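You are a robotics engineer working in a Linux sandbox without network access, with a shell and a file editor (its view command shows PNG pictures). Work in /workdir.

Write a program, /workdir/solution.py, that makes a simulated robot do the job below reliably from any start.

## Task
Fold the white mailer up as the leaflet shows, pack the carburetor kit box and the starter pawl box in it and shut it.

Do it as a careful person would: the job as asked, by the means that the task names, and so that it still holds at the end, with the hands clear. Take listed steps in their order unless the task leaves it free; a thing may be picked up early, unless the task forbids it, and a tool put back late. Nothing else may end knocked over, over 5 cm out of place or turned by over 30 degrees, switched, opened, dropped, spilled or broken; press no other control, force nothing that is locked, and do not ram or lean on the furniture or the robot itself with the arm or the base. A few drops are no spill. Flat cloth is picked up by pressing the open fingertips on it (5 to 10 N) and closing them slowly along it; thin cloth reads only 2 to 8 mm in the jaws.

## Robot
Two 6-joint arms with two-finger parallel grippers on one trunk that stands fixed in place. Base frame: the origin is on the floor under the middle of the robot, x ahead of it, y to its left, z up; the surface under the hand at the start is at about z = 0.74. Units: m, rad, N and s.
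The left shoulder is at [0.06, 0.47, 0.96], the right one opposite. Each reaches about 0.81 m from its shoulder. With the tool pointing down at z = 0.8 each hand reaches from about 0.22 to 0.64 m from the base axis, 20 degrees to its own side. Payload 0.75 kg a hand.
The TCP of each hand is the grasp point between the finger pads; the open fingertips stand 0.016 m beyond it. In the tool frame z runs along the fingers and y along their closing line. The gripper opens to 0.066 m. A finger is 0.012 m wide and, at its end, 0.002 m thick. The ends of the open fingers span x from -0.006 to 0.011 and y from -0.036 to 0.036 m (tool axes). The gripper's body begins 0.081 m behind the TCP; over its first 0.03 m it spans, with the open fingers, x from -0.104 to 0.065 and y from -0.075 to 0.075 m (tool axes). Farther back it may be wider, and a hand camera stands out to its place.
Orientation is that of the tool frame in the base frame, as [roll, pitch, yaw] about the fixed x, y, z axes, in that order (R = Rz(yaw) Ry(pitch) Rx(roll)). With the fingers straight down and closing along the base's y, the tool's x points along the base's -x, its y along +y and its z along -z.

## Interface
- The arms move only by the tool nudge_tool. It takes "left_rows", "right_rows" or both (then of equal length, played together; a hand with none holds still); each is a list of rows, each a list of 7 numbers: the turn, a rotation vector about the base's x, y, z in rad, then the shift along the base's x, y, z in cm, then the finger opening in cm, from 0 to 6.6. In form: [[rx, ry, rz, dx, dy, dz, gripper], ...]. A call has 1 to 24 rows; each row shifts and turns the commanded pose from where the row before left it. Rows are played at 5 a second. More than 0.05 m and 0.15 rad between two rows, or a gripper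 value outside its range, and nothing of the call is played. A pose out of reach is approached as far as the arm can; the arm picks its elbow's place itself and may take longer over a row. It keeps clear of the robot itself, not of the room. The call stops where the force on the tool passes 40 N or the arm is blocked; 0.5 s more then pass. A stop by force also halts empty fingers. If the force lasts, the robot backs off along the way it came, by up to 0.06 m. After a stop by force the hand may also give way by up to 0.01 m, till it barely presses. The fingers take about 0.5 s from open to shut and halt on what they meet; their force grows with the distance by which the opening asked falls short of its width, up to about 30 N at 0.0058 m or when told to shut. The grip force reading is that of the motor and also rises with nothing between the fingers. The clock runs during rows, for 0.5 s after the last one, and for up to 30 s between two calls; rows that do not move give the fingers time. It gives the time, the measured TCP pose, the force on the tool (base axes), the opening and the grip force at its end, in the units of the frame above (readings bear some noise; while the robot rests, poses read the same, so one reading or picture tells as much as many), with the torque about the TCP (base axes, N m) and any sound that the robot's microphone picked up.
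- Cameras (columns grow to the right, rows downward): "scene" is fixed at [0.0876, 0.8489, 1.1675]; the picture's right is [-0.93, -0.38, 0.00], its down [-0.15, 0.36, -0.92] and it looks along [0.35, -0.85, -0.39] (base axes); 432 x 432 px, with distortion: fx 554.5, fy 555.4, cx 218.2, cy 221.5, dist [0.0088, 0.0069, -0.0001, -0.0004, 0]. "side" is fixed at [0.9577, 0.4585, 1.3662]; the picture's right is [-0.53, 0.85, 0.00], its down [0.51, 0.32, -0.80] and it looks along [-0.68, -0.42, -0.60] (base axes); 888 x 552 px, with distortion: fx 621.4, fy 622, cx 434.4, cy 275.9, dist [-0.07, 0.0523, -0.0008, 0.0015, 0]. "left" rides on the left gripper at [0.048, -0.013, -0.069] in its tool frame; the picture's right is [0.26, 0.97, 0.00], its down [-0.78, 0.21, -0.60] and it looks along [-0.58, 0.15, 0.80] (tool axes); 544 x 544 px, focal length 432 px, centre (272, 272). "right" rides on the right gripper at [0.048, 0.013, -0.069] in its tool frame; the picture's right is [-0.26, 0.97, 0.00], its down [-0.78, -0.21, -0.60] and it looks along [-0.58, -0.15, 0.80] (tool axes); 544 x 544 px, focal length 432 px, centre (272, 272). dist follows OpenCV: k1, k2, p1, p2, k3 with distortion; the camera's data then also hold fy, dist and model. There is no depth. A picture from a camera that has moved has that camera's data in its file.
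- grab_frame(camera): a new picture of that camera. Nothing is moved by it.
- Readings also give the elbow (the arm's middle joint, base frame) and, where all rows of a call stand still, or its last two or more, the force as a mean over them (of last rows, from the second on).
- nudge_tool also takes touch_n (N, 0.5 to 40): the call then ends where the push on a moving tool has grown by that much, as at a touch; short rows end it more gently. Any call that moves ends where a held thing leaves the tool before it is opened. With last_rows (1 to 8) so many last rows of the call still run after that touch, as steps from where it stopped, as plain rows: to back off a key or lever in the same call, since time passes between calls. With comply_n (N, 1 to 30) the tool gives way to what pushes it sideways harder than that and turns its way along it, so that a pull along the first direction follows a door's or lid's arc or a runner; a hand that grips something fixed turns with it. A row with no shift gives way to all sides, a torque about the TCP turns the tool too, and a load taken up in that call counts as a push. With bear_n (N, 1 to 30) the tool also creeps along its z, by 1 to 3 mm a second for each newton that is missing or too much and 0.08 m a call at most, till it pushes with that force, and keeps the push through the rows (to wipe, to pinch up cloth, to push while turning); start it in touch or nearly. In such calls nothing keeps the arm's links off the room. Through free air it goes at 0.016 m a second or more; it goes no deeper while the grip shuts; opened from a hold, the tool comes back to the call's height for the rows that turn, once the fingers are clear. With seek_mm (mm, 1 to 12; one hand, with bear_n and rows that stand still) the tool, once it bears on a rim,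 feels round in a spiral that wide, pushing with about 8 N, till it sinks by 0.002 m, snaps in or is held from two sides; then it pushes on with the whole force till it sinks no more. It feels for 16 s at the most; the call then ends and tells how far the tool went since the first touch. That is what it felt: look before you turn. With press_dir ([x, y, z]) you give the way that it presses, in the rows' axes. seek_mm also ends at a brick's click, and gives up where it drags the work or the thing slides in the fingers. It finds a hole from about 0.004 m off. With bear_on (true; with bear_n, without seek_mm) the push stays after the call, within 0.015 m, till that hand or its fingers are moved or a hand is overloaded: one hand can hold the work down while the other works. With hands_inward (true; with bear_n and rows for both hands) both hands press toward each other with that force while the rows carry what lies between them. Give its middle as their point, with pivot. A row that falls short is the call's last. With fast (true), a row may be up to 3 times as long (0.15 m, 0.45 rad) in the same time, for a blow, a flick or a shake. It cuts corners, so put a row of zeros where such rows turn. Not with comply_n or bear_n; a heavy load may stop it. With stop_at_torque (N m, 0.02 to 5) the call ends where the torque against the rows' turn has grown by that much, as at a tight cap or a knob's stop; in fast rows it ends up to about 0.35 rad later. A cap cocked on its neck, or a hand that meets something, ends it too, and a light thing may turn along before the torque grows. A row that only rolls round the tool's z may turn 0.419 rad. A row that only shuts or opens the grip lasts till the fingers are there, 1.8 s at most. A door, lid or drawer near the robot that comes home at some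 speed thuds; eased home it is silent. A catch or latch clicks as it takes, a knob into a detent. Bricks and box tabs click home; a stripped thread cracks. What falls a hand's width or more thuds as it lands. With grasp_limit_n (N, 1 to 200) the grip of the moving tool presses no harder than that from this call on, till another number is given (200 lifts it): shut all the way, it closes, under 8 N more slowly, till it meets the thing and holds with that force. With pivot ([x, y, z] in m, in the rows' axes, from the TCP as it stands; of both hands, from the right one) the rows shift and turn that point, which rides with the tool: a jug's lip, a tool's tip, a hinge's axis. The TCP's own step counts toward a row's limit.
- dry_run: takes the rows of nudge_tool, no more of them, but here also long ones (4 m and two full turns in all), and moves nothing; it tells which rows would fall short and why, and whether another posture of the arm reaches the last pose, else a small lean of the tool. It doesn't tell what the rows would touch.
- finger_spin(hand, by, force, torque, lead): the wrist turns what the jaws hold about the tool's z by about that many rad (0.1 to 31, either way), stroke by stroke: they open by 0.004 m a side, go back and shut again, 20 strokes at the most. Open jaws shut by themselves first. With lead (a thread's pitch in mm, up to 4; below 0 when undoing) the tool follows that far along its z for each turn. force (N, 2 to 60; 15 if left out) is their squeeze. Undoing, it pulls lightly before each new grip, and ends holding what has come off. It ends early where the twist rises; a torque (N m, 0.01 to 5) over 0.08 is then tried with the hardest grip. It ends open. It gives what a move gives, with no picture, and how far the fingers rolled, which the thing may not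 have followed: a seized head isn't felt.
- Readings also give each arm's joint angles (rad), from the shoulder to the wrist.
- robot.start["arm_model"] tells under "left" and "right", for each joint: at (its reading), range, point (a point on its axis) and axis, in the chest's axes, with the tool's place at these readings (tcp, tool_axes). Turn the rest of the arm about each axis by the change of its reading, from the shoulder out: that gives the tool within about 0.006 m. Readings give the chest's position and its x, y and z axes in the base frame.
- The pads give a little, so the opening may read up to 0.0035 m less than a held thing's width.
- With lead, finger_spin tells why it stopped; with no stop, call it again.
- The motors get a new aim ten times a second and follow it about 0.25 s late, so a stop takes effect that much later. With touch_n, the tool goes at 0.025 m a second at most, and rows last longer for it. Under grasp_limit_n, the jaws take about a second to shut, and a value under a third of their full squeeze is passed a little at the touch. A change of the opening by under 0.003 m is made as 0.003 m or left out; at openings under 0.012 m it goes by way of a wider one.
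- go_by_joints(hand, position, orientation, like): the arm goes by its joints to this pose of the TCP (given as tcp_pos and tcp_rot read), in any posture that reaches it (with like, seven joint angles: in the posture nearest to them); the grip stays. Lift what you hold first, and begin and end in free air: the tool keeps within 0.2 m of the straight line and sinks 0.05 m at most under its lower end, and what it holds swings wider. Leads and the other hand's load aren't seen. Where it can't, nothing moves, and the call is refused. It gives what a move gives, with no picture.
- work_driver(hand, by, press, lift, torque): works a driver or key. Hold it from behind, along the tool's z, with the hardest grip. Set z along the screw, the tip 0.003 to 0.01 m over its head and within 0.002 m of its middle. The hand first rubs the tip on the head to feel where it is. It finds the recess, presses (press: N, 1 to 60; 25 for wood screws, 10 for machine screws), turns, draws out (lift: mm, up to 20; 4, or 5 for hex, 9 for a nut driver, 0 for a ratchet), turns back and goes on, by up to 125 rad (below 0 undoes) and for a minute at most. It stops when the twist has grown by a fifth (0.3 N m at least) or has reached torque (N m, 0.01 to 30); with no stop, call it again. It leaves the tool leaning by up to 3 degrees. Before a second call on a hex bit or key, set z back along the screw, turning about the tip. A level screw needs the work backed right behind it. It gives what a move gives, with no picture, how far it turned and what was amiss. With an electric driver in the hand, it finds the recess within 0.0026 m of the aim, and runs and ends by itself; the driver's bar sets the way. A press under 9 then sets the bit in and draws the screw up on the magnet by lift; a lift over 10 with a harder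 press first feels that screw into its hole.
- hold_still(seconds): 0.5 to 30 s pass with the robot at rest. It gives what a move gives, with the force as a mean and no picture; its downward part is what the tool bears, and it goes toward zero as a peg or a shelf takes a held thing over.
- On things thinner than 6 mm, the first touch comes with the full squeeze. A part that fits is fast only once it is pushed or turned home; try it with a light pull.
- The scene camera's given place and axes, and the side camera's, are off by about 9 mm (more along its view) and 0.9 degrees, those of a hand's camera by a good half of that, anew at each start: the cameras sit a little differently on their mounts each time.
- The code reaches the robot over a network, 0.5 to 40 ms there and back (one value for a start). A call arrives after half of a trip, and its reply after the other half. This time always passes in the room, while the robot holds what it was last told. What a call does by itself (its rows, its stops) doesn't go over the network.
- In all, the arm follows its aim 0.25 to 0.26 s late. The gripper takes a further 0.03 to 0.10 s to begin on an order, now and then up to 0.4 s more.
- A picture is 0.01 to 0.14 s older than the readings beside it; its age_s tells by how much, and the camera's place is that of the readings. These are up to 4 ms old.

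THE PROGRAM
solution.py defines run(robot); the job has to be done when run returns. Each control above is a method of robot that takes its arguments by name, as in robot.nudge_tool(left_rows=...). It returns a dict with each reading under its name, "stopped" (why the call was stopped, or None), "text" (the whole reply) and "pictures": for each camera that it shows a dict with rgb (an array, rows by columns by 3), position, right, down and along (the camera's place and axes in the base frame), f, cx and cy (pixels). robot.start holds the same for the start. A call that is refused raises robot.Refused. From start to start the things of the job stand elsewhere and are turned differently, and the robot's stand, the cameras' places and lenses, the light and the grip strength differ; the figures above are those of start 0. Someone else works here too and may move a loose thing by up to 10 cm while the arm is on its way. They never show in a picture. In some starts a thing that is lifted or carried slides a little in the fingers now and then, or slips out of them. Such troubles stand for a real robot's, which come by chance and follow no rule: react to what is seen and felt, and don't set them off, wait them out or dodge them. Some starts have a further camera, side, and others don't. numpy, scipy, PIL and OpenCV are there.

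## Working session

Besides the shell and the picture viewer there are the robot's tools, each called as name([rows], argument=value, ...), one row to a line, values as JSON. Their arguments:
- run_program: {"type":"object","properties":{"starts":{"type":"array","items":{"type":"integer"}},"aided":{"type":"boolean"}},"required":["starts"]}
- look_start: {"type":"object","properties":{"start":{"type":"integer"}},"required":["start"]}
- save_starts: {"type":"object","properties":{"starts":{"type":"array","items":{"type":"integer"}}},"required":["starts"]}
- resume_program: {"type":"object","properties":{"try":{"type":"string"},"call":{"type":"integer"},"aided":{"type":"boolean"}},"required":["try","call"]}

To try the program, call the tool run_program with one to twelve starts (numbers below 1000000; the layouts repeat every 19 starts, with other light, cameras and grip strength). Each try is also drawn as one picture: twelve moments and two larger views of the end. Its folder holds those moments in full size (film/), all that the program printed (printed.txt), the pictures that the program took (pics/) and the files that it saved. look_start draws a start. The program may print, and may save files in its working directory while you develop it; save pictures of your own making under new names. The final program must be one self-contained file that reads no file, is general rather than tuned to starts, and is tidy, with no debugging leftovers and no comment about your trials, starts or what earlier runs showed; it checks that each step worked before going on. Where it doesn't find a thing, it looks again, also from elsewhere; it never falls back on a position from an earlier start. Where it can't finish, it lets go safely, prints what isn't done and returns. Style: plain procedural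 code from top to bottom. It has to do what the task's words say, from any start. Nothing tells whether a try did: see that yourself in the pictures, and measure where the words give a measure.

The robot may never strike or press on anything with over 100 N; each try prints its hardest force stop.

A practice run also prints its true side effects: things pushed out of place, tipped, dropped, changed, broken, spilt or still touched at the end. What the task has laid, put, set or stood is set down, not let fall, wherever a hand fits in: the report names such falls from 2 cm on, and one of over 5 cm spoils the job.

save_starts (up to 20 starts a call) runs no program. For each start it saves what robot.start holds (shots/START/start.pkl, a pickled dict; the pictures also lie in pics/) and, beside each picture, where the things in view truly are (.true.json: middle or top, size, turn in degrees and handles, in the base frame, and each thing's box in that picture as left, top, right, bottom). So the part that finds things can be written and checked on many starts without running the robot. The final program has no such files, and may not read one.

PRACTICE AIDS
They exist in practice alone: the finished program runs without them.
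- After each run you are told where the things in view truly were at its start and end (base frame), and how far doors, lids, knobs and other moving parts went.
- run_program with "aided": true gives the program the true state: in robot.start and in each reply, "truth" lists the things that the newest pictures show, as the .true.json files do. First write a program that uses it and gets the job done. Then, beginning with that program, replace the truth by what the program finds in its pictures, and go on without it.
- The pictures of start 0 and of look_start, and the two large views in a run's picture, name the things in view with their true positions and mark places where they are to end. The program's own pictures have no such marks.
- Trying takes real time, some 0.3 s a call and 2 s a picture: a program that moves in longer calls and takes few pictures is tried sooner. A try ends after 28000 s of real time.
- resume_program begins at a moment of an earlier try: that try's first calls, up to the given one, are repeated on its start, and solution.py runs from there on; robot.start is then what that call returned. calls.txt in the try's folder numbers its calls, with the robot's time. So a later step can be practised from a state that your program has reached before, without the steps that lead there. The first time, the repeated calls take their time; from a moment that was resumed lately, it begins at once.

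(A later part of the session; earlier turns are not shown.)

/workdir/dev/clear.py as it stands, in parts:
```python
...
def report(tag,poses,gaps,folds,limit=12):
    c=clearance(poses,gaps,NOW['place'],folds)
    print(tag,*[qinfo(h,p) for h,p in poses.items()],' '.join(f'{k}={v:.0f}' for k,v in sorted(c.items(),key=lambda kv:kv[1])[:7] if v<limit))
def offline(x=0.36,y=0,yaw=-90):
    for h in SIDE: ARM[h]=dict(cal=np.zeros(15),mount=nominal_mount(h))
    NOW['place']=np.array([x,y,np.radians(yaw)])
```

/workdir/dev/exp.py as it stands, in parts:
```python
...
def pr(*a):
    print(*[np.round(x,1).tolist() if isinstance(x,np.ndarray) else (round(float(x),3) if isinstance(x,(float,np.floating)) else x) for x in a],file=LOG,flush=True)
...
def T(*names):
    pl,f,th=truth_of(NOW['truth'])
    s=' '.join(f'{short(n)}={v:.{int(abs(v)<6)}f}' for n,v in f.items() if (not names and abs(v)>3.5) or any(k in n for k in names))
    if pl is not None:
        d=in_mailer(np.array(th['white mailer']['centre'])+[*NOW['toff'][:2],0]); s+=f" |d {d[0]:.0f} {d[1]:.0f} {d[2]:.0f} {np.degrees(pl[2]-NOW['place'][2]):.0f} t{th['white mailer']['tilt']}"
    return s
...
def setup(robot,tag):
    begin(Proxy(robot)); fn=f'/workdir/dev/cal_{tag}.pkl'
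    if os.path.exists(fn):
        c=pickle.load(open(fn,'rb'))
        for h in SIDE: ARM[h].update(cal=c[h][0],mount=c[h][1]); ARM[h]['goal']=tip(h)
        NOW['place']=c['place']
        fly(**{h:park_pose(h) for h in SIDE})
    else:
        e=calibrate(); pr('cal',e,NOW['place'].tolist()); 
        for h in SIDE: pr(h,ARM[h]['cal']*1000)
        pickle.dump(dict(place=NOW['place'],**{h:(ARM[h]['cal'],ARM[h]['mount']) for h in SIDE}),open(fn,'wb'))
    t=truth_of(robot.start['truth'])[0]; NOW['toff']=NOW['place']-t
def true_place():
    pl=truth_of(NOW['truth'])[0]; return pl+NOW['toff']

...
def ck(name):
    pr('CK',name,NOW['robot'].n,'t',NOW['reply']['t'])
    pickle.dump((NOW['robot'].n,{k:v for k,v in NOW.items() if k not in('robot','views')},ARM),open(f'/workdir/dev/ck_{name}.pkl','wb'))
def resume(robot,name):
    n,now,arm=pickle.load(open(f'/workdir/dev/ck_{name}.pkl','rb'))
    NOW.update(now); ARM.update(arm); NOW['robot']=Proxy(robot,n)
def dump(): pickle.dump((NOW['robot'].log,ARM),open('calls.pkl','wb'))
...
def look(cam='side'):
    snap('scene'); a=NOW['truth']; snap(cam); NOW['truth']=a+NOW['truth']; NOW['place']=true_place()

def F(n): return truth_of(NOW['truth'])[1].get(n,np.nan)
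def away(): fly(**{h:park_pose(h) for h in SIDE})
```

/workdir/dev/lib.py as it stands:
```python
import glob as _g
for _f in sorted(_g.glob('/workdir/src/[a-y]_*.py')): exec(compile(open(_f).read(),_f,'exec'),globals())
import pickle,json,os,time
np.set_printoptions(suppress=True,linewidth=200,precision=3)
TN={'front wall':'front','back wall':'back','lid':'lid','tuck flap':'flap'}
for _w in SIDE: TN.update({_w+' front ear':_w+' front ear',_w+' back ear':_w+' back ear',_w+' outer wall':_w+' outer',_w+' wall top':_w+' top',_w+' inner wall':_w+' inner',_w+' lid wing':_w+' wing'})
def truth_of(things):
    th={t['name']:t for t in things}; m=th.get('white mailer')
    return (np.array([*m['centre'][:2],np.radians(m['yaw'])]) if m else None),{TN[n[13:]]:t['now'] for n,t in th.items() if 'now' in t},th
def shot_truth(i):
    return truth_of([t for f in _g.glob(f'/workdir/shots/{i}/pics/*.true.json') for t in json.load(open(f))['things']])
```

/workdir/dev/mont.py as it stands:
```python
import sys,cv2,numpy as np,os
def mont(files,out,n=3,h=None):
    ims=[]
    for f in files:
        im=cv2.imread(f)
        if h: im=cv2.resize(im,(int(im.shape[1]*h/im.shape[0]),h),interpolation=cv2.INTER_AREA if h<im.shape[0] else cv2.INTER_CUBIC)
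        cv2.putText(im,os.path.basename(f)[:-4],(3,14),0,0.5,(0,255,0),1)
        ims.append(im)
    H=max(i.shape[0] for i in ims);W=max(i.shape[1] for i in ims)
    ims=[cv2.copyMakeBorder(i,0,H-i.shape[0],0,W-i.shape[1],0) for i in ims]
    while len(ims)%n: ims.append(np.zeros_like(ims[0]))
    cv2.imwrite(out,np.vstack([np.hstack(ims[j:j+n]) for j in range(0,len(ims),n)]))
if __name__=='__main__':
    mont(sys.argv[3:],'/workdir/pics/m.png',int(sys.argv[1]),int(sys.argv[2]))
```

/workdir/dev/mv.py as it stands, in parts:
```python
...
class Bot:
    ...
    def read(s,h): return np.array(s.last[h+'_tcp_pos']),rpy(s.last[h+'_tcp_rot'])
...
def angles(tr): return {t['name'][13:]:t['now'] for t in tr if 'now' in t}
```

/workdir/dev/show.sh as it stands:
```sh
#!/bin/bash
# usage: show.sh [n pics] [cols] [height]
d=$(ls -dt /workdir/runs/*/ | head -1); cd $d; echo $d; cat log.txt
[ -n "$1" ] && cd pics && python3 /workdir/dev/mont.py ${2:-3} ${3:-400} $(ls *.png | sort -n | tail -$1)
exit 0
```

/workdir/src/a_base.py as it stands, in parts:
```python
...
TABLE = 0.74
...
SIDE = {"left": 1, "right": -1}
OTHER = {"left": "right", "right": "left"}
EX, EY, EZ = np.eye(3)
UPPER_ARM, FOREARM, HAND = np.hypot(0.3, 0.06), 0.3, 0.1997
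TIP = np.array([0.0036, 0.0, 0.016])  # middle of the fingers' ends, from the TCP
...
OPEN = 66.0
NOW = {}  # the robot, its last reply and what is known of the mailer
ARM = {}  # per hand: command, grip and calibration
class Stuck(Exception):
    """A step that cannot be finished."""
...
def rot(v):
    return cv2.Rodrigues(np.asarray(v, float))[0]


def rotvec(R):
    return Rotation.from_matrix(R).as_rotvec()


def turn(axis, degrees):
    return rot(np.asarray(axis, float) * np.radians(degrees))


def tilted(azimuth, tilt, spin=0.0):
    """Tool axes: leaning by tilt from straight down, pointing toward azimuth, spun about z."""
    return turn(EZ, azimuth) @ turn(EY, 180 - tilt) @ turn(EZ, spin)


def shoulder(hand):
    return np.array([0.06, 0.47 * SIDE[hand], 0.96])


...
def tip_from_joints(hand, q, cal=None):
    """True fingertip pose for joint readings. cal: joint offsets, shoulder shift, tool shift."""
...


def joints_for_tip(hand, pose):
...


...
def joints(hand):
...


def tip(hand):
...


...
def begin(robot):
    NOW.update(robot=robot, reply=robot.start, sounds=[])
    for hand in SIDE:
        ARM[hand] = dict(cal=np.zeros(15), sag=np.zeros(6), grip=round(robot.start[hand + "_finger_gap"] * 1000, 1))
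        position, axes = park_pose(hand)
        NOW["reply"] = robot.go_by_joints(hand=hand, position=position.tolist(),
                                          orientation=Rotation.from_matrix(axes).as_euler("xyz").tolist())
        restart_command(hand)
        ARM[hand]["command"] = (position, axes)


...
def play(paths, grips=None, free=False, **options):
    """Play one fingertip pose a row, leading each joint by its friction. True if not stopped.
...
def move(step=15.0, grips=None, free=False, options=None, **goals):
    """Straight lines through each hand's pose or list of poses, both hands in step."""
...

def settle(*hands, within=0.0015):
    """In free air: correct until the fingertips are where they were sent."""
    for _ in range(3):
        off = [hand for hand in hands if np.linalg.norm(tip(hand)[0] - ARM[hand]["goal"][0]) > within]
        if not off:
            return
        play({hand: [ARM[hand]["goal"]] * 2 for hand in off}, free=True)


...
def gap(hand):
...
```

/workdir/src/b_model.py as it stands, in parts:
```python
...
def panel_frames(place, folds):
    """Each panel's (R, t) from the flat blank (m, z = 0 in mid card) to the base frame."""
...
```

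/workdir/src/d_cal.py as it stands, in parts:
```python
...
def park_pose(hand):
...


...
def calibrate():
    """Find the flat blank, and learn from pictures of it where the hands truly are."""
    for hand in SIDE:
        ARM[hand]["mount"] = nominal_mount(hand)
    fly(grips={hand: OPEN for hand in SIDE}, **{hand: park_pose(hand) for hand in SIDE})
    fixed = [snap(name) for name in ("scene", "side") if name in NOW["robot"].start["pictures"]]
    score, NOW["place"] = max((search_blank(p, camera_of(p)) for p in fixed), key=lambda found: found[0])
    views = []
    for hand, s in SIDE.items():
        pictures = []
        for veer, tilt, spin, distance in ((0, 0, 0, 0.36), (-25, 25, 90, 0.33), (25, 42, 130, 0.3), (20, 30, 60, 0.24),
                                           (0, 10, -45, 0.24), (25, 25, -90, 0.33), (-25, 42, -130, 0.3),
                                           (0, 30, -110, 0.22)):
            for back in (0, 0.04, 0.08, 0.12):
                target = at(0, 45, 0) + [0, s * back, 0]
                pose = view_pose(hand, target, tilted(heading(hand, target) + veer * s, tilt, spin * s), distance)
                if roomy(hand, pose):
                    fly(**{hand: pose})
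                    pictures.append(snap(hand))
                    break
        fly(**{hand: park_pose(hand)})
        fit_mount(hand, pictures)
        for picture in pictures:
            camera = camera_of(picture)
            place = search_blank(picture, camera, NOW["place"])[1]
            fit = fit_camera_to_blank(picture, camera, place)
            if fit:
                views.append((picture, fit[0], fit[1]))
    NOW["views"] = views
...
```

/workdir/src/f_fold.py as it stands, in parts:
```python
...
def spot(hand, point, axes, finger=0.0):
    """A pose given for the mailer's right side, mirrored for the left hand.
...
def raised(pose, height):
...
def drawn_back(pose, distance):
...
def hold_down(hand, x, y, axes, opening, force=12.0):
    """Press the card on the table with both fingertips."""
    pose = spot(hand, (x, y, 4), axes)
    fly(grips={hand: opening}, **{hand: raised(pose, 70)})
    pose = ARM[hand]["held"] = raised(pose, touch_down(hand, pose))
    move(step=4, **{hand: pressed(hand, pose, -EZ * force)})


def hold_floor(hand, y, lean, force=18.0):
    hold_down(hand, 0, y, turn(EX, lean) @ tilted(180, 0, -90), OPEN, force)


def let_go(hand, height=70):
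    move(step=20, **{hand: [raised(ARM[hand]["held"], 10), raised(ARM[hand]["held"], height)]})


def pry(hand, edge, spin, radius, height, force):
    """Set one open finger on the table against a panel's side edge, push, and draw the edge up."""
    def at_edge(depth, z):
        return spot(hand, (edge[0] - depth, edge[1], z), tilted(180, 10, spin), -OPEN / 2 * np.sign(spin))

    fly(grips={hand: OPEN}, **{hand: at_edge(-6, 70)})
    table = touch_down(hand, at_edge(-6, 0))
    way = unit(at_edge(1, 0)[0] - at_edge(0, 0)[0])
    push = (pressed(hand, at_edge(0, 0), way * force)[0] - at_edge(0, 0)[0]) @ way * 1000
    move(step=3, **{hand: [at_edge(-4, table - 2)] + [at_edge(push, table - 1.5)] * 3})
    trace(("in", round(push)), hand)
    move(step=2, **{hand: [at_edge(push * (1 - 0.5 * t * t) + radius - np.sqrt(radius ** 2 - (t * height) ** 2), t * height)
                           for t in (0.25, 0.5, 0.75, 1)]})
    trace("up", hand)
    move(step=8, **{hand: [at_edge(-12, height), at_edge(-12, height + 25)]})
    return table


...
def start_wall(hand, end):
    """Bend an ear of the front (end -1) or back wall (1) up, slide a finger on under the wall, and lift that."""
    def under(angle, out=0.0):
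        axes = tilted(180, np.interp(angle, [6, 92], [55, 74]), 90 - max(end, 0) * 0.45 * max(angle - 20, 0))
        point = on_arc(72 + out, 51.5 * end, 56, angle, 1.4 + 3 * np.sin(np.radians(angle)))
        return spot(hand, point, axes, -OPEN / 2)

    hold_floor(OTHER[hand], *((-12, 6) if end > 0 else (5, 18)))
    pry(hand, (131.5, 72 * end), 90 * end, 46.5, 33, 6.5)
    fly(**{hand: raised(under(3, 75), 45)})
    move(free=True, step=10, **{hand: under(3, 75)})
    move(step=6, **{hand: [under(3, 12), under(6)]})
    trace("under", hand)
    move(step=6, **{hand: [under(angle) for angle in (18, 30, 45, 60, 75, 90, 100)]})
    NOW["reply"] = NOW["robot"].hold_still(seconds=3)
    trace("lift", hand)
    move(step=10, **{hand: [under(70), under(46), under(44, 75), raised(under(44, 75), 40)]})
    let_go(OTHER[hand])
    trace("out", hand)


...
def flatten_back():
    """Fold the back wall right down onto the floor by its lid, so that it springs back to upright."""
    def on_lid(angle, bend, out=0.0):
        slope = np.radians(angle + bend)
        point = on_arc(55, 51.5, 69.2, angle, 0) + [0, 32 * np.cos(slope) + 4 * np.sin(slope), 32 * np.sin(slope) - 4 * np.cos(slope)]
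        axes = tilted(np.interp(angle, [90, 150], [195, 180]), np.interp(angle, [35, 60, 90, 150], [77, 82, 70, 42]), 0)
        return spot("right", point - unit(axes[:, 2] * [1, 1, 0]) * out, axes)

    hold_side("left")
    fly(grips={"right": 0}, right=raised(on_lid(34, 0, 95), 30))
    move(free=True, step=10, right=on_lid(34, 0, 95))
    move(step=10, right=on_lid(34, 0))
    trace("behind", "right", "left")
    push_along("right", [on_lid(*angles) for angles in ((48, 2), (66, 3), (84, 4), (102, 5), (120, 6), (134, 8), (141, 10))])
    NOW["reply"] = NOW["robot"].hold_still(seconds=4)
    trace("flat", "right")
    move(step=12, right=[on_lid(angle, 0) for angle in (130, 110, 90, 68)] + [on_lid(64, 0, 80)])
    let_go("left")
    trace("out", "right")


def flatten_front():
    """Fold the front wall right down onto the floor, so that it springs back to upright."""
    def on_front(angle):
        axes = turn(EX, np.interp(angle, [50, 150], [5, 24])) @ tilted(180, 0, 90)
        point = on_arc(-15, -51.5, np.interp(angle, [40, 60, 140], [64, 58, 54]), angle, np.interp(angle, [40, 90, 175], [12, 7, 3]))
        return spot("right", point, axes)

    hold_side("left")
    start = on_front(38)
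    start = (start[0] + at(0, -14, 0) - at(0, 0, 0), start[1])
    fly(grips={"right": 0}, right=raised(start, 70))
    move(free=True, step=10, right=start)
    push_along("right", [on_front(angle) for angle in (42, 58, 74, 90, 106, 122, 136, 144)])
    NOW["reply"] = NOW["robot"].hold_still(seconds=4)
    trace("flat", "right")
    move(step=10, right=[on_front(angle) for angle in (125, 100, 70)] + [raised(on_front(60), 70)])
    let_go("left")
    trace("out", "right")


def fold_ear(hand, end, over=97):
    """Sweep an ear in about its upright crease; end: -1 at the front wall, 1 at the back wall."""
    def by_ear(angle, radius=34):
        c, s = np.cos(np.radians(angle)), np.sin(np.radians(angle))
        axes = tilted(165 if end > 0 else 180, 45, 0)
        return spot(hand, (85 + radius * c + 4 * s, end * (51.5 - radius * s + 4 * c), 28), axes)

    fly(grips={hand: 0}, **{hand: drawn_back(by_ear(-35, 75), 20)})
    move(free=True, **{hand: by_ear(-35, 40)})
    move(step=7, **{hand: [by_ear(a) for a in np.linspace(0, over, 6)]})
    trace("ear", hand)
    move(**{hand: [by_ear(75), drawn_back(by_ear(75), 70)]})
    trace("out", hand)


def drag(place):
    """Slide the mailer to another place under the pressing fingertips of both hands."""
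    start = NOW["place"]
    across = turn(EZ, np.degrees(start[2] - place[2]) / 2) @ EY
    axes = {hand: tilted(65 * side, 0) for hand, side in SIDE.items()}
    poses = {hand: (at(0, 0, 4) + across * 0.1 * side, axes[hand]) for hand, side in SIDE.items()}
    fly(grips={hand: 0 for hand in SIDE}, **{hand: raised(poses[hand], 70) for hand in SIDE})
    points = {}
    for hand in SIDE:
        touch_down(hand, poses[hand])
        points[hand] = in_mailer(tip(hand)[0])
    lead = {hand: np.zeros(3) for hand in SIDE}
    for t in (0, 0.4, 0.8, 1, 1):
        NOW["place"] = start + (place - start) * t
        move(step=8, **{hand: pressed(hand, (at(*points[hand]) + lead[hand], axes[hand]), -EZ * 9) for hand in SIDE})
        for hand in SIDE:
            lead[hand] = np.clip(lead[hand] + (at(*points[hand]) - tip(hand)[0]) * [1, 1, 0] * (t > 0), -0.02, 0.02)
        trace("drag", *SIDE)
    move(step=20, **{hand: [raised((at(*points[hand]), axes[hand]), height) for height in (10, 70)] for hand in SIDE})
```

View /workdir/pics/m.png

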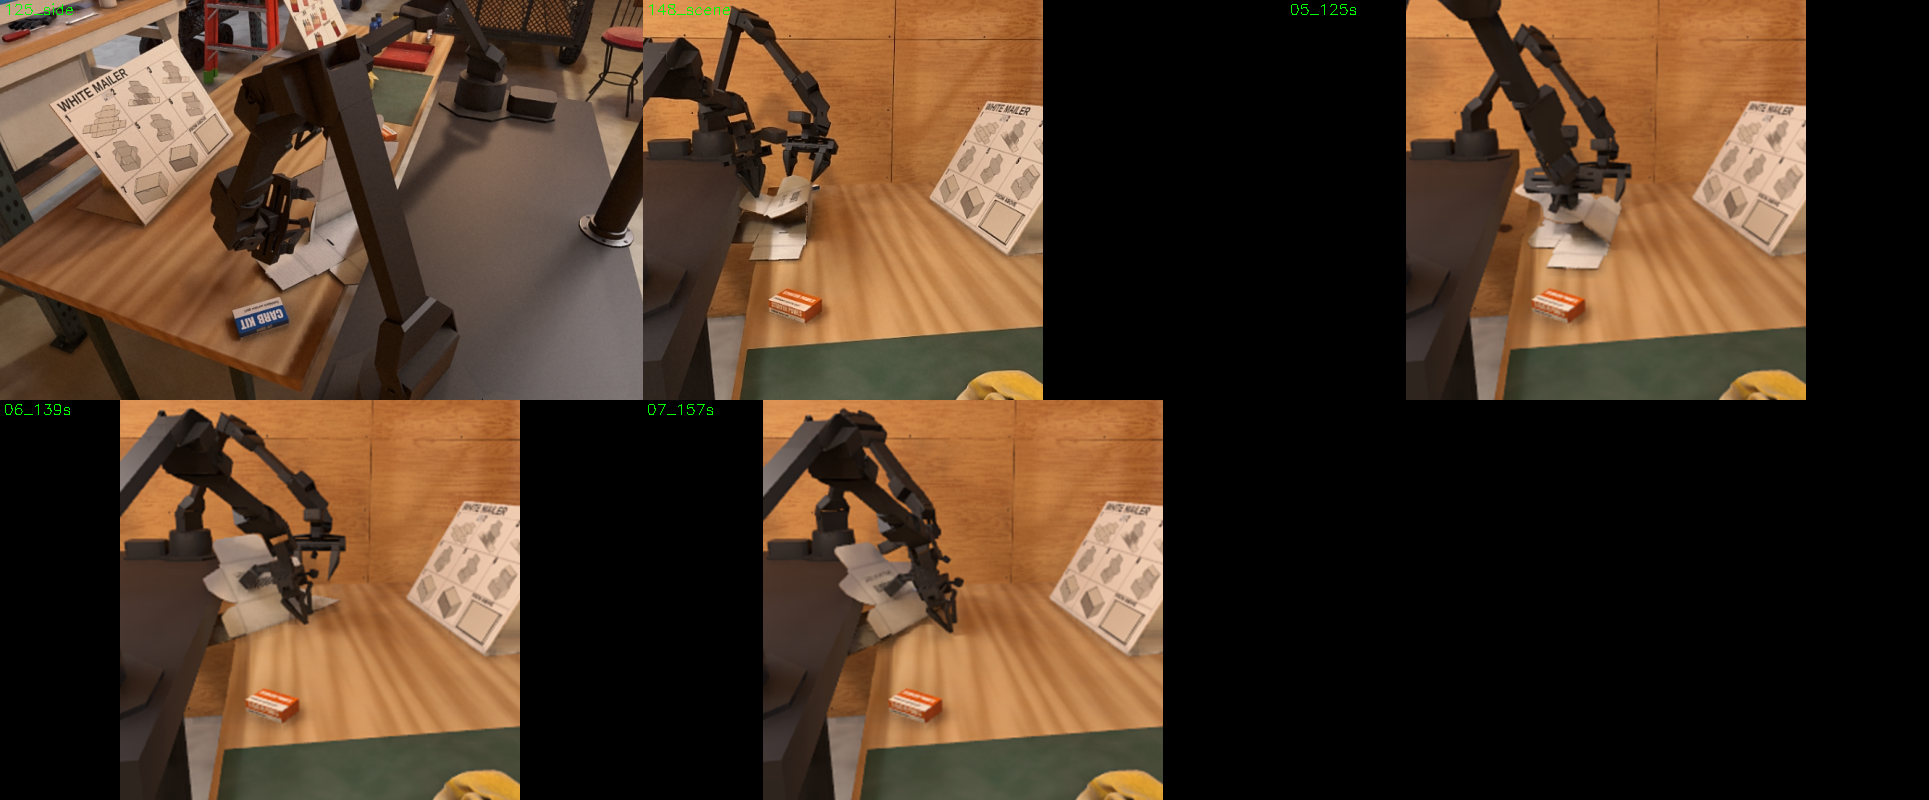

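```bash
cd /workdir; python3 - <<'EOF'
s=open('src/a_base.py').read()
a=s.index('def fly'); b=s.index('def settle')
s=s[:a]+s[b:]
s=s.replace("NOW.update(robot=robot, reply=robot.start, sounds=[])","NOW.update(robot=robot, reply=robot.start, place=None, folds={}, boxes={}, leaflet=0.58)")
open('src/a_base.py','w').write(s)
open('src/b_route.py','w').write('''

# ---------------------------------------------------------------- ways through free air

def hand_blocks(hand, opening):
    """The gripper as boxes (low corner, high corner) in the fingertip frame."""
    lens = -13 * SIDE[hand]
    blocks = [[(-24, -77, -117), (26, 77, -90)], [(20, lens - 12, -109), (63, lens + 12, -87)],
              [(-115, -35, -155), (-40, 35, -110)], [(-42, -38, -250), (30, 38, -117)]]
    for x0, x1, y0, y1, z0, z1 in ((-9, 8, 0, 7, -14, 0), (-15, 12, 1, 14, -30, -14),
                                   (-22, 17, 3, 22, -48, -30), (-29, 24, 5, 28, -90, -48)):
        blocks += [[(x0, opening / 2 + y0, z0), (x1, opening / 2 + y1, z1)],
                   [(x0, -opening / 2 - y1, z0), (x1, -opening / 2 - y0, z1)]]
    return np.array(blocks, float) / 1000


def lattice(low, high, step):
    axes = [np.linspace(a, b, int((b - a) / step) + 2) for a, b in zip(low, high)]
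    return np.stack(np.meshgrid(*axes), -1).reshape(-1, len(axes))


def forearm_points(hand, q, pose):
    R = rot(EZ * -SIDE[hand] * q[0]) @ rot(EY * q[1])
    elbow, wrist = shoulder(hand) + R @ [0.06, 0, 0.3], pose[0] - pose[1][:, 2] * (HAND + TIP[2])
    return wrist + np.linspace(0, 1, 7)[:, None] * (elbow - wrist)


def panel_points(outline):
    polygon = np.array(outline, np.float32)
    points = [p for p in lattice(polygon.min(0), polygon.max(0), 14)
              if cv2.pointPolygonTest(polygon, (float(p[0]), float(p[1])), False) >= 0]
    return np.c_[np.vstack([points, polygon]) / 1000, np.zeros(len(points) + len(polygon))]


PANEL_POINTS = {name: panel_points(panel[3]) for name, panel in PANELS.items()}


def obstacles(hand):
    """Points on the mailer, the small boxes and the other arm, and each point's radius."""
    other = OTHER[hand]
    p, R = pose = tip(other)
    points = [p + lattice(*block, 0.025) @ R.T for block in hand_blocks(other, gap(other))]
    if NOW["place"] is not None:
        points += [t + PANEL_POINTS[name] @ R.T for name, (R, t) in panel_frames(NOW["place"], NOW["folds"]).items()]
    for box in NOW["boxes"].values():
        points.append(box["middle"] + lattice(-box["size"] / 2, box["size"] / 2, 0.02) @ rot(EZ * box["yaw"]).T)
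    points = np.vstack(points + [forearm_points(other, joints(other), pose)])
    return points, np.r_[np.zeros(len(points) - 7), np.full(7, 0.05)]


def room(hand, q, blocks, points, radii):
    """How far (m) the arm at these joint angles is from everything else."""
    p, R = pose = tip_from_joints(hand, q)
    near = np.linalg.norm(points - p + R[:, 2] * 0.11, axis=1) < 0.23
    local = ((points[near] - p) @ R)[:, None]
    beyond = np.maximum(blocks[:, 0] - local, local - blocks[:, 1])
    gaps = np.linalg.norm(np.maximum(beyond, 0), axis=2) + np.minimum(beyond.max(2), 0) - radii[near, None]
    arm = np.linalg.norm(points[:, None] - forearm_points(hand, q, pose), axis=2) - radii[:, None] - 0.045
    picks = np.array(np.meshgrid([0, 1], [0, 1], [0, 1])).reshape(3, -1).T
    x, _, z = (p + blocks[:, picks, [0, 1, 2]].reshape(-1, 3) @ R.T).T
    return min(gaps.min(initial=1), arm.min(), z.min() - TABLE - 0.005, np.maximum(x - 0.17, z - 0.825).min(),
               (NOW["leaflet"] + 0.3 * (z - TABLE) - x).min())


def travel(a, b):
    """Roughly how far (m) the hand's parts go between two sets of joint angles."""
    return np.linalg.norm((b - a) * [0.5, 0.5, 0.45, 0.2, 0.25, 0.14])


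def route(hand, start, end, opening):
    """Joint angles to pass on a clear way, by two random trees that grow toward each other."""
    blocks, (points, radii) = hand_blocks(hand, opening), obstacles(hand)
    ends = [(q, room(hand, q, blocks, points, radii) - 0.003) for q in (start, end)]

    def clear(a, b):
        count = int(travel(a, b) / 0.012) + 1
        for q in a + (b - a) * np.arange(1, count + 1)[:, None] / count:
            needed = min([0.025] + [space + 0.2 * travel(q, tight) for tight, space in ends])
            if room(hand, q, blocks, points, radii) < needed:
                return False
        return True

    if clear(start, end):
        return [start, end]
    random, trees = np.random.default_rng(0), [[[start]], [[end]]]
    for k in range(1200):
        mine, theirs = trees[k % 2], trees[1 - k % 2]
        target = start + (end - start) * random.uniform() + random.normal(size=6) * [0.3, 0.25, 0.3, 0.3, 0.3, 0.3]
        target = np.clip(target, [-3, -3, 0.5, -2.7, 0.25, -2.95], [3, 3, 2.6, 2.7, 2.0, 2.95])
        branch = min(mine, key=lambda way: travel(way[-1], target))
        new = branch[-1] + (target - branch[-1]) * min(1, random.uniform(0.03, 0.15) / travel(branch[-1], target))
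        if not clear(branch[-1], new):
            continue
        mine.append(branch + [new])
        meeting = min(theirs, key=lambda way: travel(way[-1], new))
        if clear(new, meeting[-1]):
            way = mine[-1] + meeting[::-1] if k % 2 == 0 else meeting + mine[-1][::-1]
            short = [0]
            while short[-1] < len(way) - 1:
                short.append(next(i for i in range(len(way) - 1, short[-1], -1)
                                  if i == short[-1] + 1 or clear(way[short[-1]], way[i])))
            return [way[i] for i in short]
    raise Stuck("no clear way for the %s hand" % hand)


def fly(hand, pose, opening=None):
    """Through free air and round what stands in the way, joint by joint."""
    opening = ARM[hand]["grip"] if opening is None else opening
    way = route(hand, joints_for_tip(hand, ARM[hand]["goal"]), joints_for_tip(hand, pose),
                opening if opening > 0 else max(gap(hand), 0) * (ARM[hand]["grip"] == 0))
    path = []
    for a, b in zip(way, way[1:]):
        poses = [tip_from_joints(hand, a + (b - a) * t) for t in np.linspace(0, 1, 9)]
        count = 2 + int(8 * max(max(np.linalg.norm(u[0] - v[0]) / 0.03, np.linalg.norm(rotvec(u[1] @ v[1].T)) / 0.115)
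                                for u, v in zip(poses, poses[1:])))
        path += [tip_from_joints(hand, a + (b - a) * t) for t in [*np.arange(1, count) / count, 1 - 0.3 / count, 1]]
    if not play({hand: path}, {hand: opening}, free=True):
        raise Stuck("the %s hand was stopped on its way" % hand)
''')
import re
s=open('src/f_fold.py').read()
s=s.replace("fly(grips={hand: opening}, **{hand: raised(pose, 70)})","fly(hand, raised(pose, 40), opening)")
s=s.replace("fly(grips={hand: OPEN}, **{hand: at_edge(-6, 70)})","fly(hand, at_edge(-6, 40), OPEN)")
s=s.replace("fly(**{hand: raised(under(3, 75), 45)})","fly(hand, raised(under(3, 75), 30))")
s=s.replace('fly(grips={"right": 0}, right=raised(on_lid(34, 0, 95), 30))','fly("right", raised(on_lid(34, 0, 95), 15), 0)')
s=s.replace('fly(grips={"right": 0}, right=raised(start, 70))','fly("right", raised(start, 30), 0)')
s=s.replace('fly(grips={hand: 0}, **{hand: drawn_back(by_ear(-35, 75), 20)})','fly(hand, drawn_back(by_ear(-35, 75), 20), 0)')
s=s.replace('''    fly(grips={hand: 0 for hand in SIDE}, **{hand: raised(poses[hand], 70) for hand in SIDE})
    points = {}
    for hand in SIDE:
''','''    points = {}
    for hand in SIDE:
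        fly(hand, raised(poses[hand], 40), 0)
''')
s=s.replace("def let_go(hand, height=70)","def let_go(hand, height=45)")
open('src/f_fold.py','w').write(s)
s=open('src/d_cal.py').read()
s=s.replace("    fly(grips={hand: OPEN for hand in SIDE}, **{hand: park_pose(hand) for hand in SIDE})","    for hand in SIDE:\n        fly(hand, park_pose(hand), OPEN)")
s=s.replace("fly(**{hand: pose})","fly(hand, pose)").replace("fly(**{hand: park_pose(hand)})","fly(hand, park_pose(hand))")
open('src/d_cal.py','w').write(s)
s=open('dev/exp.py').read()
s=s.replace("        fly(**{h:park_pose(h) for h in SIDE})\n","        away()\n").replace("def away(): fly(**{h:park_pose(h) for h in SIDE})","def away():\n    for h in SIDE: fly(h,park_pose(h))")
s=s.replace("NOW['place']=true_place()","NOW['place']=true_place(); NOW['folds'].update(truth_of(NOW['truth'])[1]); pr('LOOK',NOW['place']*[1000,1000,57.3],T().split('|')[0])")
s=s.replace("    NOW.update(now); ","    NOW.update(folds={},boxes={},leaflet=0.62); NOW.update(now); ")
open('dev/exp.py','w').write(s)
EOF
cat > solution.py <<'EOF'
import sys
sys.path.insert(0,'/workdir/dev')
from exp import *
def run(robot):
    resume(robot,'s3')
    NOW['folds']=dict(back=86,lid=6)
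    t=time.time(); start_wall('left',-1); look(); ck('s4'); pr(time.process_time())
    flatten_front(); look(); ck('s5')
EOF
```

```text
(no output)
```

resume_program(try="031_start15", call=70, aided=true)

```text
start 15: the program crashed; ended at 169 s after 17 calls; force stops 2, the hardest at 46 N; side effects: parts mailer is still touched; parts mailer left front ear is still touched; picture: runs/032_start15/film.png
truly, at the start (base frame, m): white mailer middle [0.347, -0.027, 0.741], turned -86.0 degrees; carburetor kit box middle [0.329, 0.338, 0.749], turned 42.0 degrees; white mailer inside top [0.351, -0.026, 0.743], turned -86.0 degrees; starter pawl box middle [0.292, -0.367, 0.75], turned -39.0 degrees; white mailer right wall top middle [0.358, -0.187, 0.741], turned to -0.0 degrees (shut 90.0, open 0.0); white mailer right outer wall middle [0.356, -0.149, 0.741], turned to -0.0 degrees (shut 90.0, open 0.0); white mailer right inner wall middle [0.361, -0.224, 0.741], turned to -0.0 degrees (shut 90.0, open 0.0); white mailer right back ear middle [0.439, -0.128, 0.741], turned to 0.0 degrees (shut 90.0, open 0.0); white mailer right front ear middle [0.27, -0.14, 0.741], turned to -0.0 degrees (shut 90.0, open 0.0); white mailer right lid wing middle [0.523, -0.117, 0.741], turned to 0.0 degrees (shut 90.0, open 0.0); white mailer left wall top middle [0.335, 0.134, 0.741], turned to -0.0 degrees (shut 90.0, open 0.0); white mailer left inner wall middle [0.333, 0.171, 0.741], turned to -0.0 degrees (shut 90.0, open 0.0); white mailer left outer wall middle [0.338, 0.096, 0.741], turned to -0.0 degrees (shut 90.0, open 0.0); white mailer back wall middle [0.433, -0.02, 0.741], turned to -0.0 degrees (shut 90.0, open 0.0); white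 mailer left front ear middle [0.255, 0.075, 0.741], turned to -0.0 degrees (shut 90.0, open 0.0); white mailer front wall middle [0.261, -0.033, 0.741], turned to 0.0 degrees (shut 90.0, open 0.0)
truly, at the end (base frame, m): white mailer middle [0.391, -0.019, 0.741], turned -101.0 degrees; carburetor kit box middle [0.329, 0.338, 0.749], turned 42.0 degrees; white mailer inside top [0.395, -0.02, 0.743], turned -101.0 degrees; starter pawl box middle [0.292, -0.367, 0.75], turned -39.0 degrees; white mailer left front ear middle [0.328, 0.102, 0.742], turned to 1.0 degrees (shut 90.0, open 0.0); white mailer back wall middle [0.449, -0.03, 0.775], turned to 77.6 degrees (shut 90.0, open 0.0); white mailer front wall middle [0.306, -0.003, 0.742], turned to 0.0 degrees (shut 90.0, open 0.0); white mailer left outer wall middle [0.414, 0.101, 0.742], turned to 0.0 degrees (shut 90.0, open 0.0); white mailer left wall top middle [0.421, 0.139, 0.742], turned to 0.9 degrees (shut 90.0, open 0.0); white mailer left back ear middle [0.469, 0.075, 0.774], turned to -1.1 degrees (shut 90.0, open 0.0); white mailer lid middle [0.462, -0.033, 0.859], turned to 5.8 degrees (shut 90.0, open 0.0); white mailer left inner wall middle [0.428, 0.175, 0.742], turned to -0.0 degrees (shut 90.0, open 0.0); white mailer right outer wall middle [0.368, -0.14, 0.741], turned to 0.0 degrees (shut 90.0, open 0.0); white mailer right back ear middle [0.429, -0.136, 0.774], turned to -2.5 degrees (shut 90.0, open 0.0); white mailer right front ear middle [0.288, -0.109, 0.742], turned to 0.0 degrees (shut 90.0, open 0.0); white mailer left lid wing middle [0.481, 0.068, 0.858], turned to 0.0 degrees (shut 90.0, open 0.0)
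truly, parts that move: white mailer right wall top turns from 90 (shut) to 0 (open) degrees: -0 at the start, -0 to 1.3 on the way, 1.2 at the end; white mailer right outer wall turns from 90 (shut) to 0 (open) degrees: -0 at the start, -5.2 to 0.1 on the way, 0 at the end; white mailer right inner wall turns from 90 (shut) to 0 (open) degrees: -0 at the start, -0 to 1.3 on the way, 1.3 at the end; white mailer right back ear turns from 90 (shut) to 0 (open) degrees: 0 at the start, -16.4 to 17.6 on the way, -2.5 at the end; white mailer right front ear turns from 90 (shut) to 0 (open) degrees: -0 at the start, -0 to -0 on the way, 0 at the end; white mailer right lid wing turns from 90 (shut) to 0 (open) degrees: 0 at the start, 0 to 8.9 on the way, 1.4 at the end; white mailer left wall top turns from 90 (shut) to 0 (open) degrees: -0 at the start, -0 to 1.6 on the way, 0.9 at the end; white mailer left inner wall turns from 90 (shut) to 0 (open) degrees: -0 at the start, -0 to -0 on the way, -0 at the end
Traceback (most recent call last):
  File "solution.py", line 7, in run
    t=time.time(); start_wall('left',-1); look(); ck('s4'); pr(time.process_time())
                   ~~~~~~~~~~^^^^^^^^^^^
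  File "/workdir/src/f_fold.py", line 87, in start_wall
    fly(hand, raised(under(3, 75), 30))
    ~~~^^^^^^^^^^^^^^^^^^^^^^^^^^^^^^^^
  File "/workdir/src/b_route.py", line 118, in fly
    raise Stuck("the %s hand was stopped on its way" % hand)
lib.Stuck: the left hand was stopped on its way
```

```bash
cd /workdir; dev/show.sh 4 2 400
```

```text
/workdir/runs/032_start15/
STOPPED stopped in row 2 (left hand): the force on the tool passed its limit at 46 N (the readings are from 
STOPPED stopped in row 7 (left hand): the force on the tool passed its limit at 40 N (the readings are from 
  ('in', 15) l:(-89,-65,6.3) e(-4,7,1) F[-7,-5,6] back=78 lid=5.8 |d 8 20 1 1 t0
REACH left hand out of reach, approached as fa
  up l:(-82,-67,6.7) e(0,0,0) F[-3,-3,0] back=78 lid=5.8 |d 12 23 1 3 t0
REACH left hand out of reach, approached as fa
REACH left hand out of reach, approached as fa
```

```bash
cd /workdir/runs/032_start15; tail -18 calls.txt | tr '\n' ' '; ls film; python3 /workdir/dev/mont.py 3 500 film/0[7-9]*.png; cd /workdir/dev; cat > d2.py <<'EOF'
from clear import *
offline(0.372,0,-104)
L=spot('left',(131.5+6,-72,0),tilted(180,10,-90),33)
R=spot('right',(0,5,4),turn(EX,18)@tilted(180,0,-90))
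report('pry',dict(left=L,right=R),dict(left=66,right=66),{'back':86,'lid':6},25)
EOF
python3 d2.py
```

```text
70 131.5 s grab_frame 71 138.2 s nudge_tool 72 143.5 s nudge_tool 73 144.5 s nudge_tool 74 145.4 s nudge_tool 75 146.3 s nudge_tool 76 147.6 s nudge_tool 77 149.7 s nudge_tool 78 155.5 s nudge_tool 79 156.4 s nudge_tool 80 157.3 s nudge_tool 81 159.6 s nudge_tool 82 162.1 s nudge_tool 83 162.8 s nudge_tool 84 165.6 s nudge_tool 85 166.3 s nudge_tool 86 167.0 s nudge_tool 87 168.5 s nudge_tool 00_83s.png
01_89s.png
02_95s.png
03_102s.png
04_109s.png
05_116s.png
06_125s.png
07_138s.png
08_146s.png
09_155s.png
10_166s.png
11_169s.png
pry lq[1.8 0.2 0.7 -2.7] rq[1.1 -0.4 1.0 -1.6] l.rail/r.rail=-6 l.f+/r.rail=0 l.f+/r.f-=1 l.rail/r.motor=6 l.rail/r.block=9 r.cam/lid=13 l.rail/r.f-=15
```

View /workdir/pics/m.png

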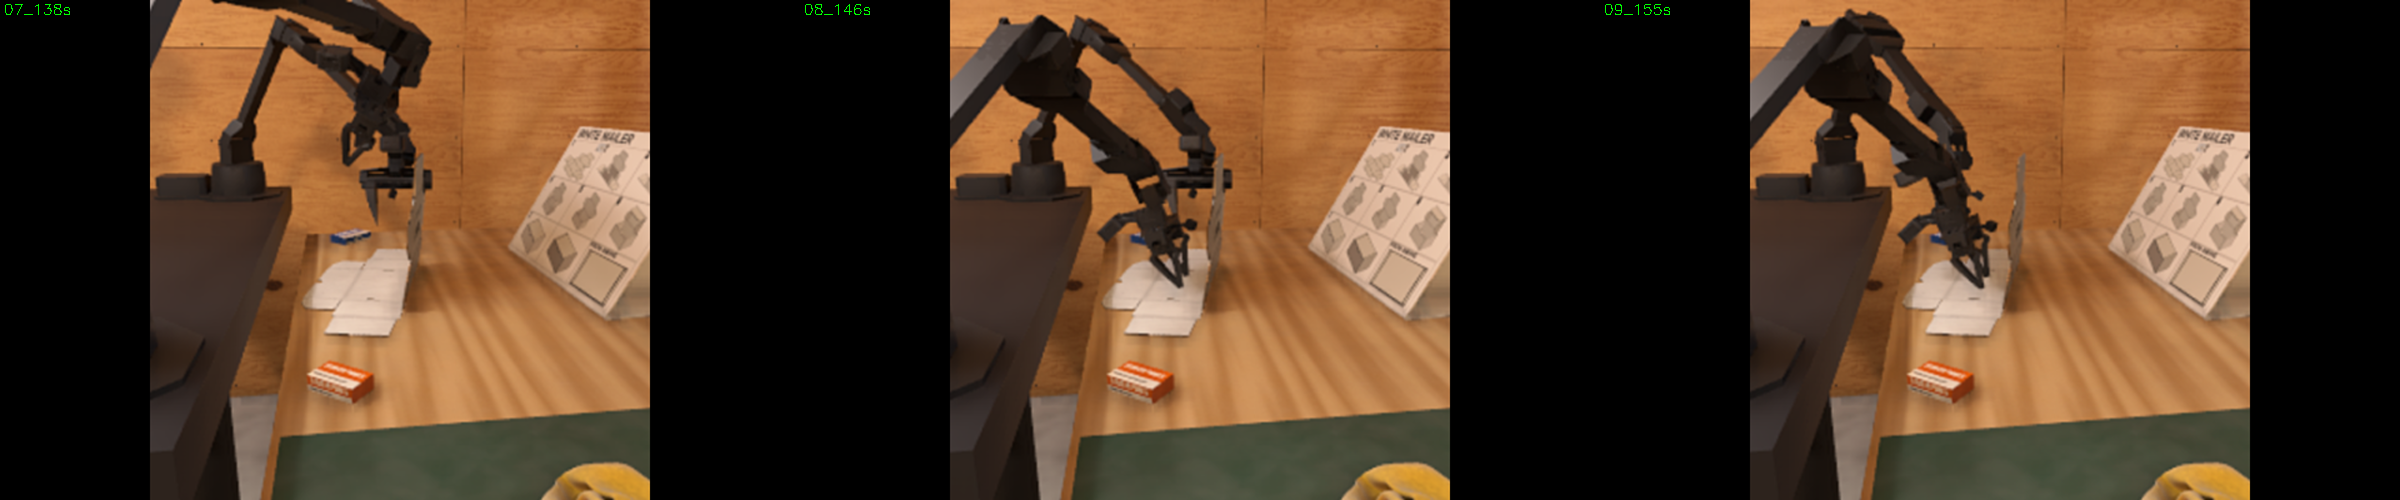

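```bash
cd /workdir; python3 - <<'EOF'
s=open('src/f_fold.py').read()
s=s.replace('''def hold_floor(hand, y, lean, force=18.0):
    hold_down(hand, 0, y, turn(EX, lean) @ tilted(180, 0, -90), OPEN, force)''','''def hold_floor(hand, x, y, lean, force=18.0):
    hold_down(hand, x, y, turn(EX, lean) @ tilted(180, 0, -90), OPEN, force)''').replace("((-12, 6) if end > 0 else (5, 18))","((10, -12, 6) if end > 0 else (28, 5, 17))")
open('src/f_fold.py','w').write(s)
s=open('dev/exp.py').read()
s+='''
_play=lib.play
def dev_play(paths,grips=None,free=False,**o):
    import inspect
    where=[f'{f.function}:{f.lineno}' for f in inspect.stack()[1:5] if f.function not in('move','fly','<module>')][:1]
    for h,path in paths.items():
        if OTHER[h] in paths: continue
        pl,bx,lf=NOW['place'],NOW['boxes'],NOW['leaflet']; NOW.update(place=None,boxes={},leaflet=9)
        pts,rad=obstacles(h); lib.TABLE=0
        g=ARM[h]['grip'] if not grips or h not in grips else float(np.broadcast_to(grips[h],len(path))[-1])
        qs=np.array([joints_for_tip(h,p) for p in path])
        c=min(room(h,q,hand_blocks(h,g),pts,rad) for q in qs[::-2])
        lib.TABLE=0.74; NOW.update(place=pl,boxes=bx,leaflet=lf)
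        if c<0.008: pr('   TIGHT',h,where,round(c*1000))
        if qs[:,2].min()<0.5 or abs(qs[:,3]).max()>2.75 or qs[:,4].min()<0.22 or qs[:,4].max()>2.05 or abs(qs[:,5]).max()>2.97: pr('   JOINTS',h,where,qs[:,2:].min(0),qs[:,2:].max(0))
    return _play(paths,grips,free,**o)
lib.play=dev_play
'''
open('dev/exp.py','w').write(s)
EOF
cat > dev/off.py <<'EOF'
"""Fake robot for offline checks of the motions."""
import os,sys
sys.path.insert(0,'/workdir/dev'); os.chdir('/workdir/pics')
import exp
from exp import *
import clear
exp.LOG=sys.stdout
class Fake:
    def hold_still(s,**k): return NOW['reply']
WORST={}; WATCH=[None]
def fake_play(paths,grips=None,free=False,**o):
    for h,p in paths.items():
        ARM[h]['goal']=p[-1]; ARM[h]['aim']=joints_for_tip(h,p[-1])
        if grips and h in grips: ARM[h]['grip']=float(np.broadcast_to(grips[h],len(p))[-1])
    return True
exp._play=fake_play
lib.tip=lambda h:ARM[h]['goal']; lib.joints=lambda h:joints_for_tip(h,ARM[h]['goal']); lib.gap=lambda h:ARM[h]['grip']
lib.trace=lambda *a:None; lib.pressed=lambda h,p,f:p; lib.settle=lambda *a,**k:None
def _td(h,p): lib.move(**{h:p}); return 0
lib.touch_down=_td
def start(x=0.37,y=0,yaw=-104,folds={},leaflet=0.58):
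    clear.offline(x,y,yaw); NOW.update(robot=Fake(),reply={'stopped':None},folds=dict(folds),boxes={},leaflet=leaflet)
    for h in SIDE: ARM[h].update(goal=park_pose(h),grip=66)
def rep(tag,folds={},limit=8,**poses):
    clear.report(tag,{h:p[0] for h,p in poses.items()},{h:p[1] for h,p in poses.items()},dict(NOW['folds'],**folds),limit)
EOF
cat > dev/d2.py <<'EOF'
from off import *
start(folds=dict(back=86,lid=6),leaflet=0.6)
start_wall('left',-1); NOW['folds']['front']=43
flatten_front()
EOF
cd dev; time python3 d2.py
```

```text
   TIGHT left ['pry:59'] 5
   TIGHT left ['_td:19'] -2
   TIGHT left ['pry:63'] -4
   TIGHT left ['pry:65'] -4
   TIGHT left ['pry:68'] 0/workdir/src/f_fold.py:105: RuntimeWarning: divide by zero encountered in scalar divide
  lead *= min(1, most / np.linalg.norm(lead))

real	0m1.320s
user	0m1.436s
sys	0m0.080s
```

```bash
cd /workdir; python3 - <<'EOF'
s=open('src/f_fold.py').read()
s=s.replace("(28, 5, 17))","(30, 6, 13))").replace("pry(hand, (131.5, 72 * end)","pry(hand, (131.5, 72 if end > 0 else -88)")
s=s.replace("lead *= min(1, most / np.linalg.norm(lead))","lead *= most / max(most, np.linalg.norm(lead))")
open('src/f_fold.py','w').write(s)
EOF
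cd dev; python3 d2.py; cd ..; cat > solution.py <<'EOF'
import sys
sys.path.insert(0,'/workdir/dev')
from exp import *
def run(robot):
    resume(robot,'s3')
    NOW['folds']=dict(back=86,lid=6)
    start_wall('left',-1); look(); ck('s4')
    flatten_front(); look(); ck('s5')
EOF
```

```text
(no output)
```

resume_program(try="031_start15", call=70, aided=true)

```text
start 15: the program ran to its end; ended at 234 s after 47 calls; force stops 0; side effects: none; picture: runs/033_start15/film.png
truly, at the start (base frame, m): white mailer middle [0.347, -0.027, 0.741], turned -86.0 degrees; carburetor kit box middle [0.329, 0.338, 0.749], turned 42.0 degrees; white mailer inside top [0.351, -0.026, 0.743], turned -86.0 degrees; starter pawl box middle [0.292, -0.367, 0.75], turned -39.0 degrees; white mailer right wall top middle [0.358, -0.187, 0.741], turned to -0.0 degrees (shut 90.0, open 0.0); white mailer right outer wall middle [0.356, -0.149, 0.741], turned to -0.0 degrees (shut 90.0, open 0.0); white mailer right inner wall middle [0.361, -0.224, 0.741], turned to -0.0 degrees (shut 90.0, open 0.0); white mailer right back ear middle [0.439, -0.128, 0.741], turned to 0.0 degrees (shut 90.0, open 0.0); white mailer right front ear middle [0.27, -0.14, 0.741], turned to -0.0 degrees (shut 90.0, open 0.0); white mailer right lid wing middle [0.523, -0.117, 0.741], turned to 0.0 degrees (shut 90.0, open 0.0); white mailer left wall top middle [0.335, 0.134, 0.741], turned to -0.0 degrees (shut 90.0, open 0.0); white mailer left inner wall middle [0.333, 0.171, 0.741], turned to -0.0 degrees (shut 90.0, open 0.0); white mailer left outer wall middle [0.338, 0.096, 0.741], turned to -0.0 degrees (shut 90.0, open 0.0); white mailer back wall middle [0.433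, -0.02, 0.741], turned to -0.0 degrees (shut 90.0, open 0.0); white mailer left front ear middle [0.255, 0.075, 0.741], turned to -0.0 degrees (shut 90.0, open 0.0); white mailer front wall middle [0.261, -0.033, 0.741], turned to 0.0 degrees (shut 90.0, open 0.0)
truly, at the end (base frame, m): white mailer middle [0.373, -0.005, 0.742], turned -105.0 degrees; carburetor kit box middle [0.329, 0.338, 0.749], turned 42.0 degrees; white mailer inside top [0.377, -0.006, 0.743], turned -105.0 degrees; starter pawl box middle [0.292, -0.367, 0.75], turned -39.0 degrees; white mailer left wall top middle [0.414, 0.15, 0.742], turned to 1.2 degrees (shut 90.0, open 0.0); white mailer left outer wall middle [0.404, 0.114, 0.742], turned to -0.0 degrees (shut 90.0, open 0.0); white mailer left inner wall middle [0.423, 0.186, 0.742], turned to -0.0 degrees (shut 90.0, open 0.0); white mailer left front ear middle [0.346, 0.113, 0.774], turned to 4.3 degrees (shut 90.0, open 0.0); white mailer left back ear middle [0.456, 0.084, 0.774], turned to -1.1 degrees (shut 90.0, open 0.0); white mailer left lid wing middle [0.464, 0.077, 0.859], turned to 0.0 degrees (shut 90.0, open 0.0); white mailer front wall middle [0.317, 0.009, 0.775], turned to 79.8 degrees (shut 90.0, open 0.0); white mailer lid middle [0.438, -0.022, 0.859], turned to 6.0 degrees (shut 90.0, open 0.0); white mailer right front ear middle [0.289, -0.095, 0.774], turned to -1.2 degrees (shut 90.0, open 0.0); white mailer back wall middle [0.429, -0.02, 0.776], turned to 79.8 degrees (shut 90.0, open 0.0); white mailer tuck flap middle [0.444, -0.024, 0.94], turned to -0.0 degrees (shut 90.0, open 0.0); white mailer right lid wing middle [0.411, -0.121, 0.859], turned to 1.5 degrees (shut 90.0, open 0.0)
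truly, parts that move: white mailer right wall top turns from 90 (shut) to 0 (open) degrees: -0 at the start, -0 to 1.2 on the way, 1 at the end; white mailer right outer wall turns from 90 (shut) to 0 (open) degrees: -0 at the start, -0 to 1.8 on the way, -0 at the end; white mailer right inner wall turns from 90 (shut) to 0 (open) degrees: -0 at the start, -0 to 1.3 on the way, 1.3 at the end; white mailer right back ear turns from 90 (shut) to 0 (open) degrees: 0 at the start, -2.6 to 0 on the way, -2.5 at the end; white mailer right front ear turns from 90 (shut) to 0 (open) degrees: -0 at the start, -4.3 to -0 on the way, -1.2 at the end; white mailer right lid wing turns from 90 (shut) to 0 (open) degrees: 0 at the start, 0 to 1.5 on the way, 1.5 at the end; white mailer left wall top turns from 90 (shut) to 0 (open) degrees: -0 at the start, -0 to 5.3 on the way, 1.2 at the end; white mailer left inner wall turns from 90 (shut) to 0 (open) degrees: -0 at the start, -0 to -0 on the way, -0 at the end
```

```bash
cd /workdir; dev/show.sh 4 2 400
```

```text
/workdir/runs/033_start15/
  ('in', 14) l:(-97,-87,6.0) e(-12,1,1) F[-14,-11,13] back=81 lid=6 |d 1 -1 1 0 t0
  up l:(-83,-87,39.5) e(-5,1,1) F[-4,-2,-3] LFE=44 back=81 lid=6 |d 2 -0 1 0 t0
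  under l:(-59,-107,30.1) e(-6,1,-3) F[-5,0,-7] LFE=31 back=81 front=5.4 lid=6 |d 2 -0 1 0 t0
  lift l:(-65,-50,84.7) e(-2,-4,-4) F[-5,-11,3] front=95 LFE=29 back=80 lid=6 |d 4 2 1 -1 t0
  out l:(-133,-93,108.9) e(-1,1,2) F[0,4,-4] back=80 front=53 lid=6 LFE=19 |d 4 2 1 -1 t0
LOOK [364.8, -4.2, -105.2] back=80 front=53 lid=6 LFE=19 
CK s4 95 t 193.3
  push r:(-18,-104,40.8) e(-3,2,6) F[3,0,-1] front=53 LFE=19 back=80 lid=6 |d 1 0 2 0 t0
  push r:(-15,-96,42.7) e(-3,-3,3) F[-12,-1,-3] front=58 LFE=19 back=80 lid=6 |d 1 0 2 0 t0
  push r:(-16,-76,55.8) e(-4,-3,4) F[-10,-1,-4] front=75 LFE=19 back=80 lid=6 |d 1 0 3 0 t1
  push r:(-15,-61,58.2) e(-4,-6,5) F[-2,-2,-3] front=88 LFE=19 back=80 lid=6 |d 1 0 2 0 t0
  push r:(-14,-49,52.5) e(-3,-12,1) F[8,-5,3] front=99 LFE=19 back=80 lid=6 |d 1 0 2 0 t0
  push r:(-19,-34,53.5) e(-7,-19,3) F[9,-7,3] LT=5.3 LO=-7 front=114 LFE=19 back=80 lid=6 |d 1 1 5 0 t2
  push r:(-14,-14,40.6) e(-6,-17,1) F[-2,-4,4] front=135 back=80 lid=6 |d 1 1 1 0 t0
  push r:(-17,-12,38.9) e(-7,-19,3) F[8,-5,4] front=138 back=80 lid=6 |d 1 1 1 0 t0
  flat r:(-17,-12,38.8) e(-8,-18,3) F[4,-5,3] front=138 LFE=-4.0 back=80 lid=6 RFE=-4.3 |d 1 1 2 0 t0
  out r:(-15,-89,118.8) e(-0,-0,2) F[-1,0,-3] LFE=4.3 front=80 lid=6 back=80 |d -1 -0 2 0 t0
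LOOK [364.8, -3.2, -105.2] LFE=4.3 front=80 lid=6 back=80 
CK s5 117 t 233.6
```

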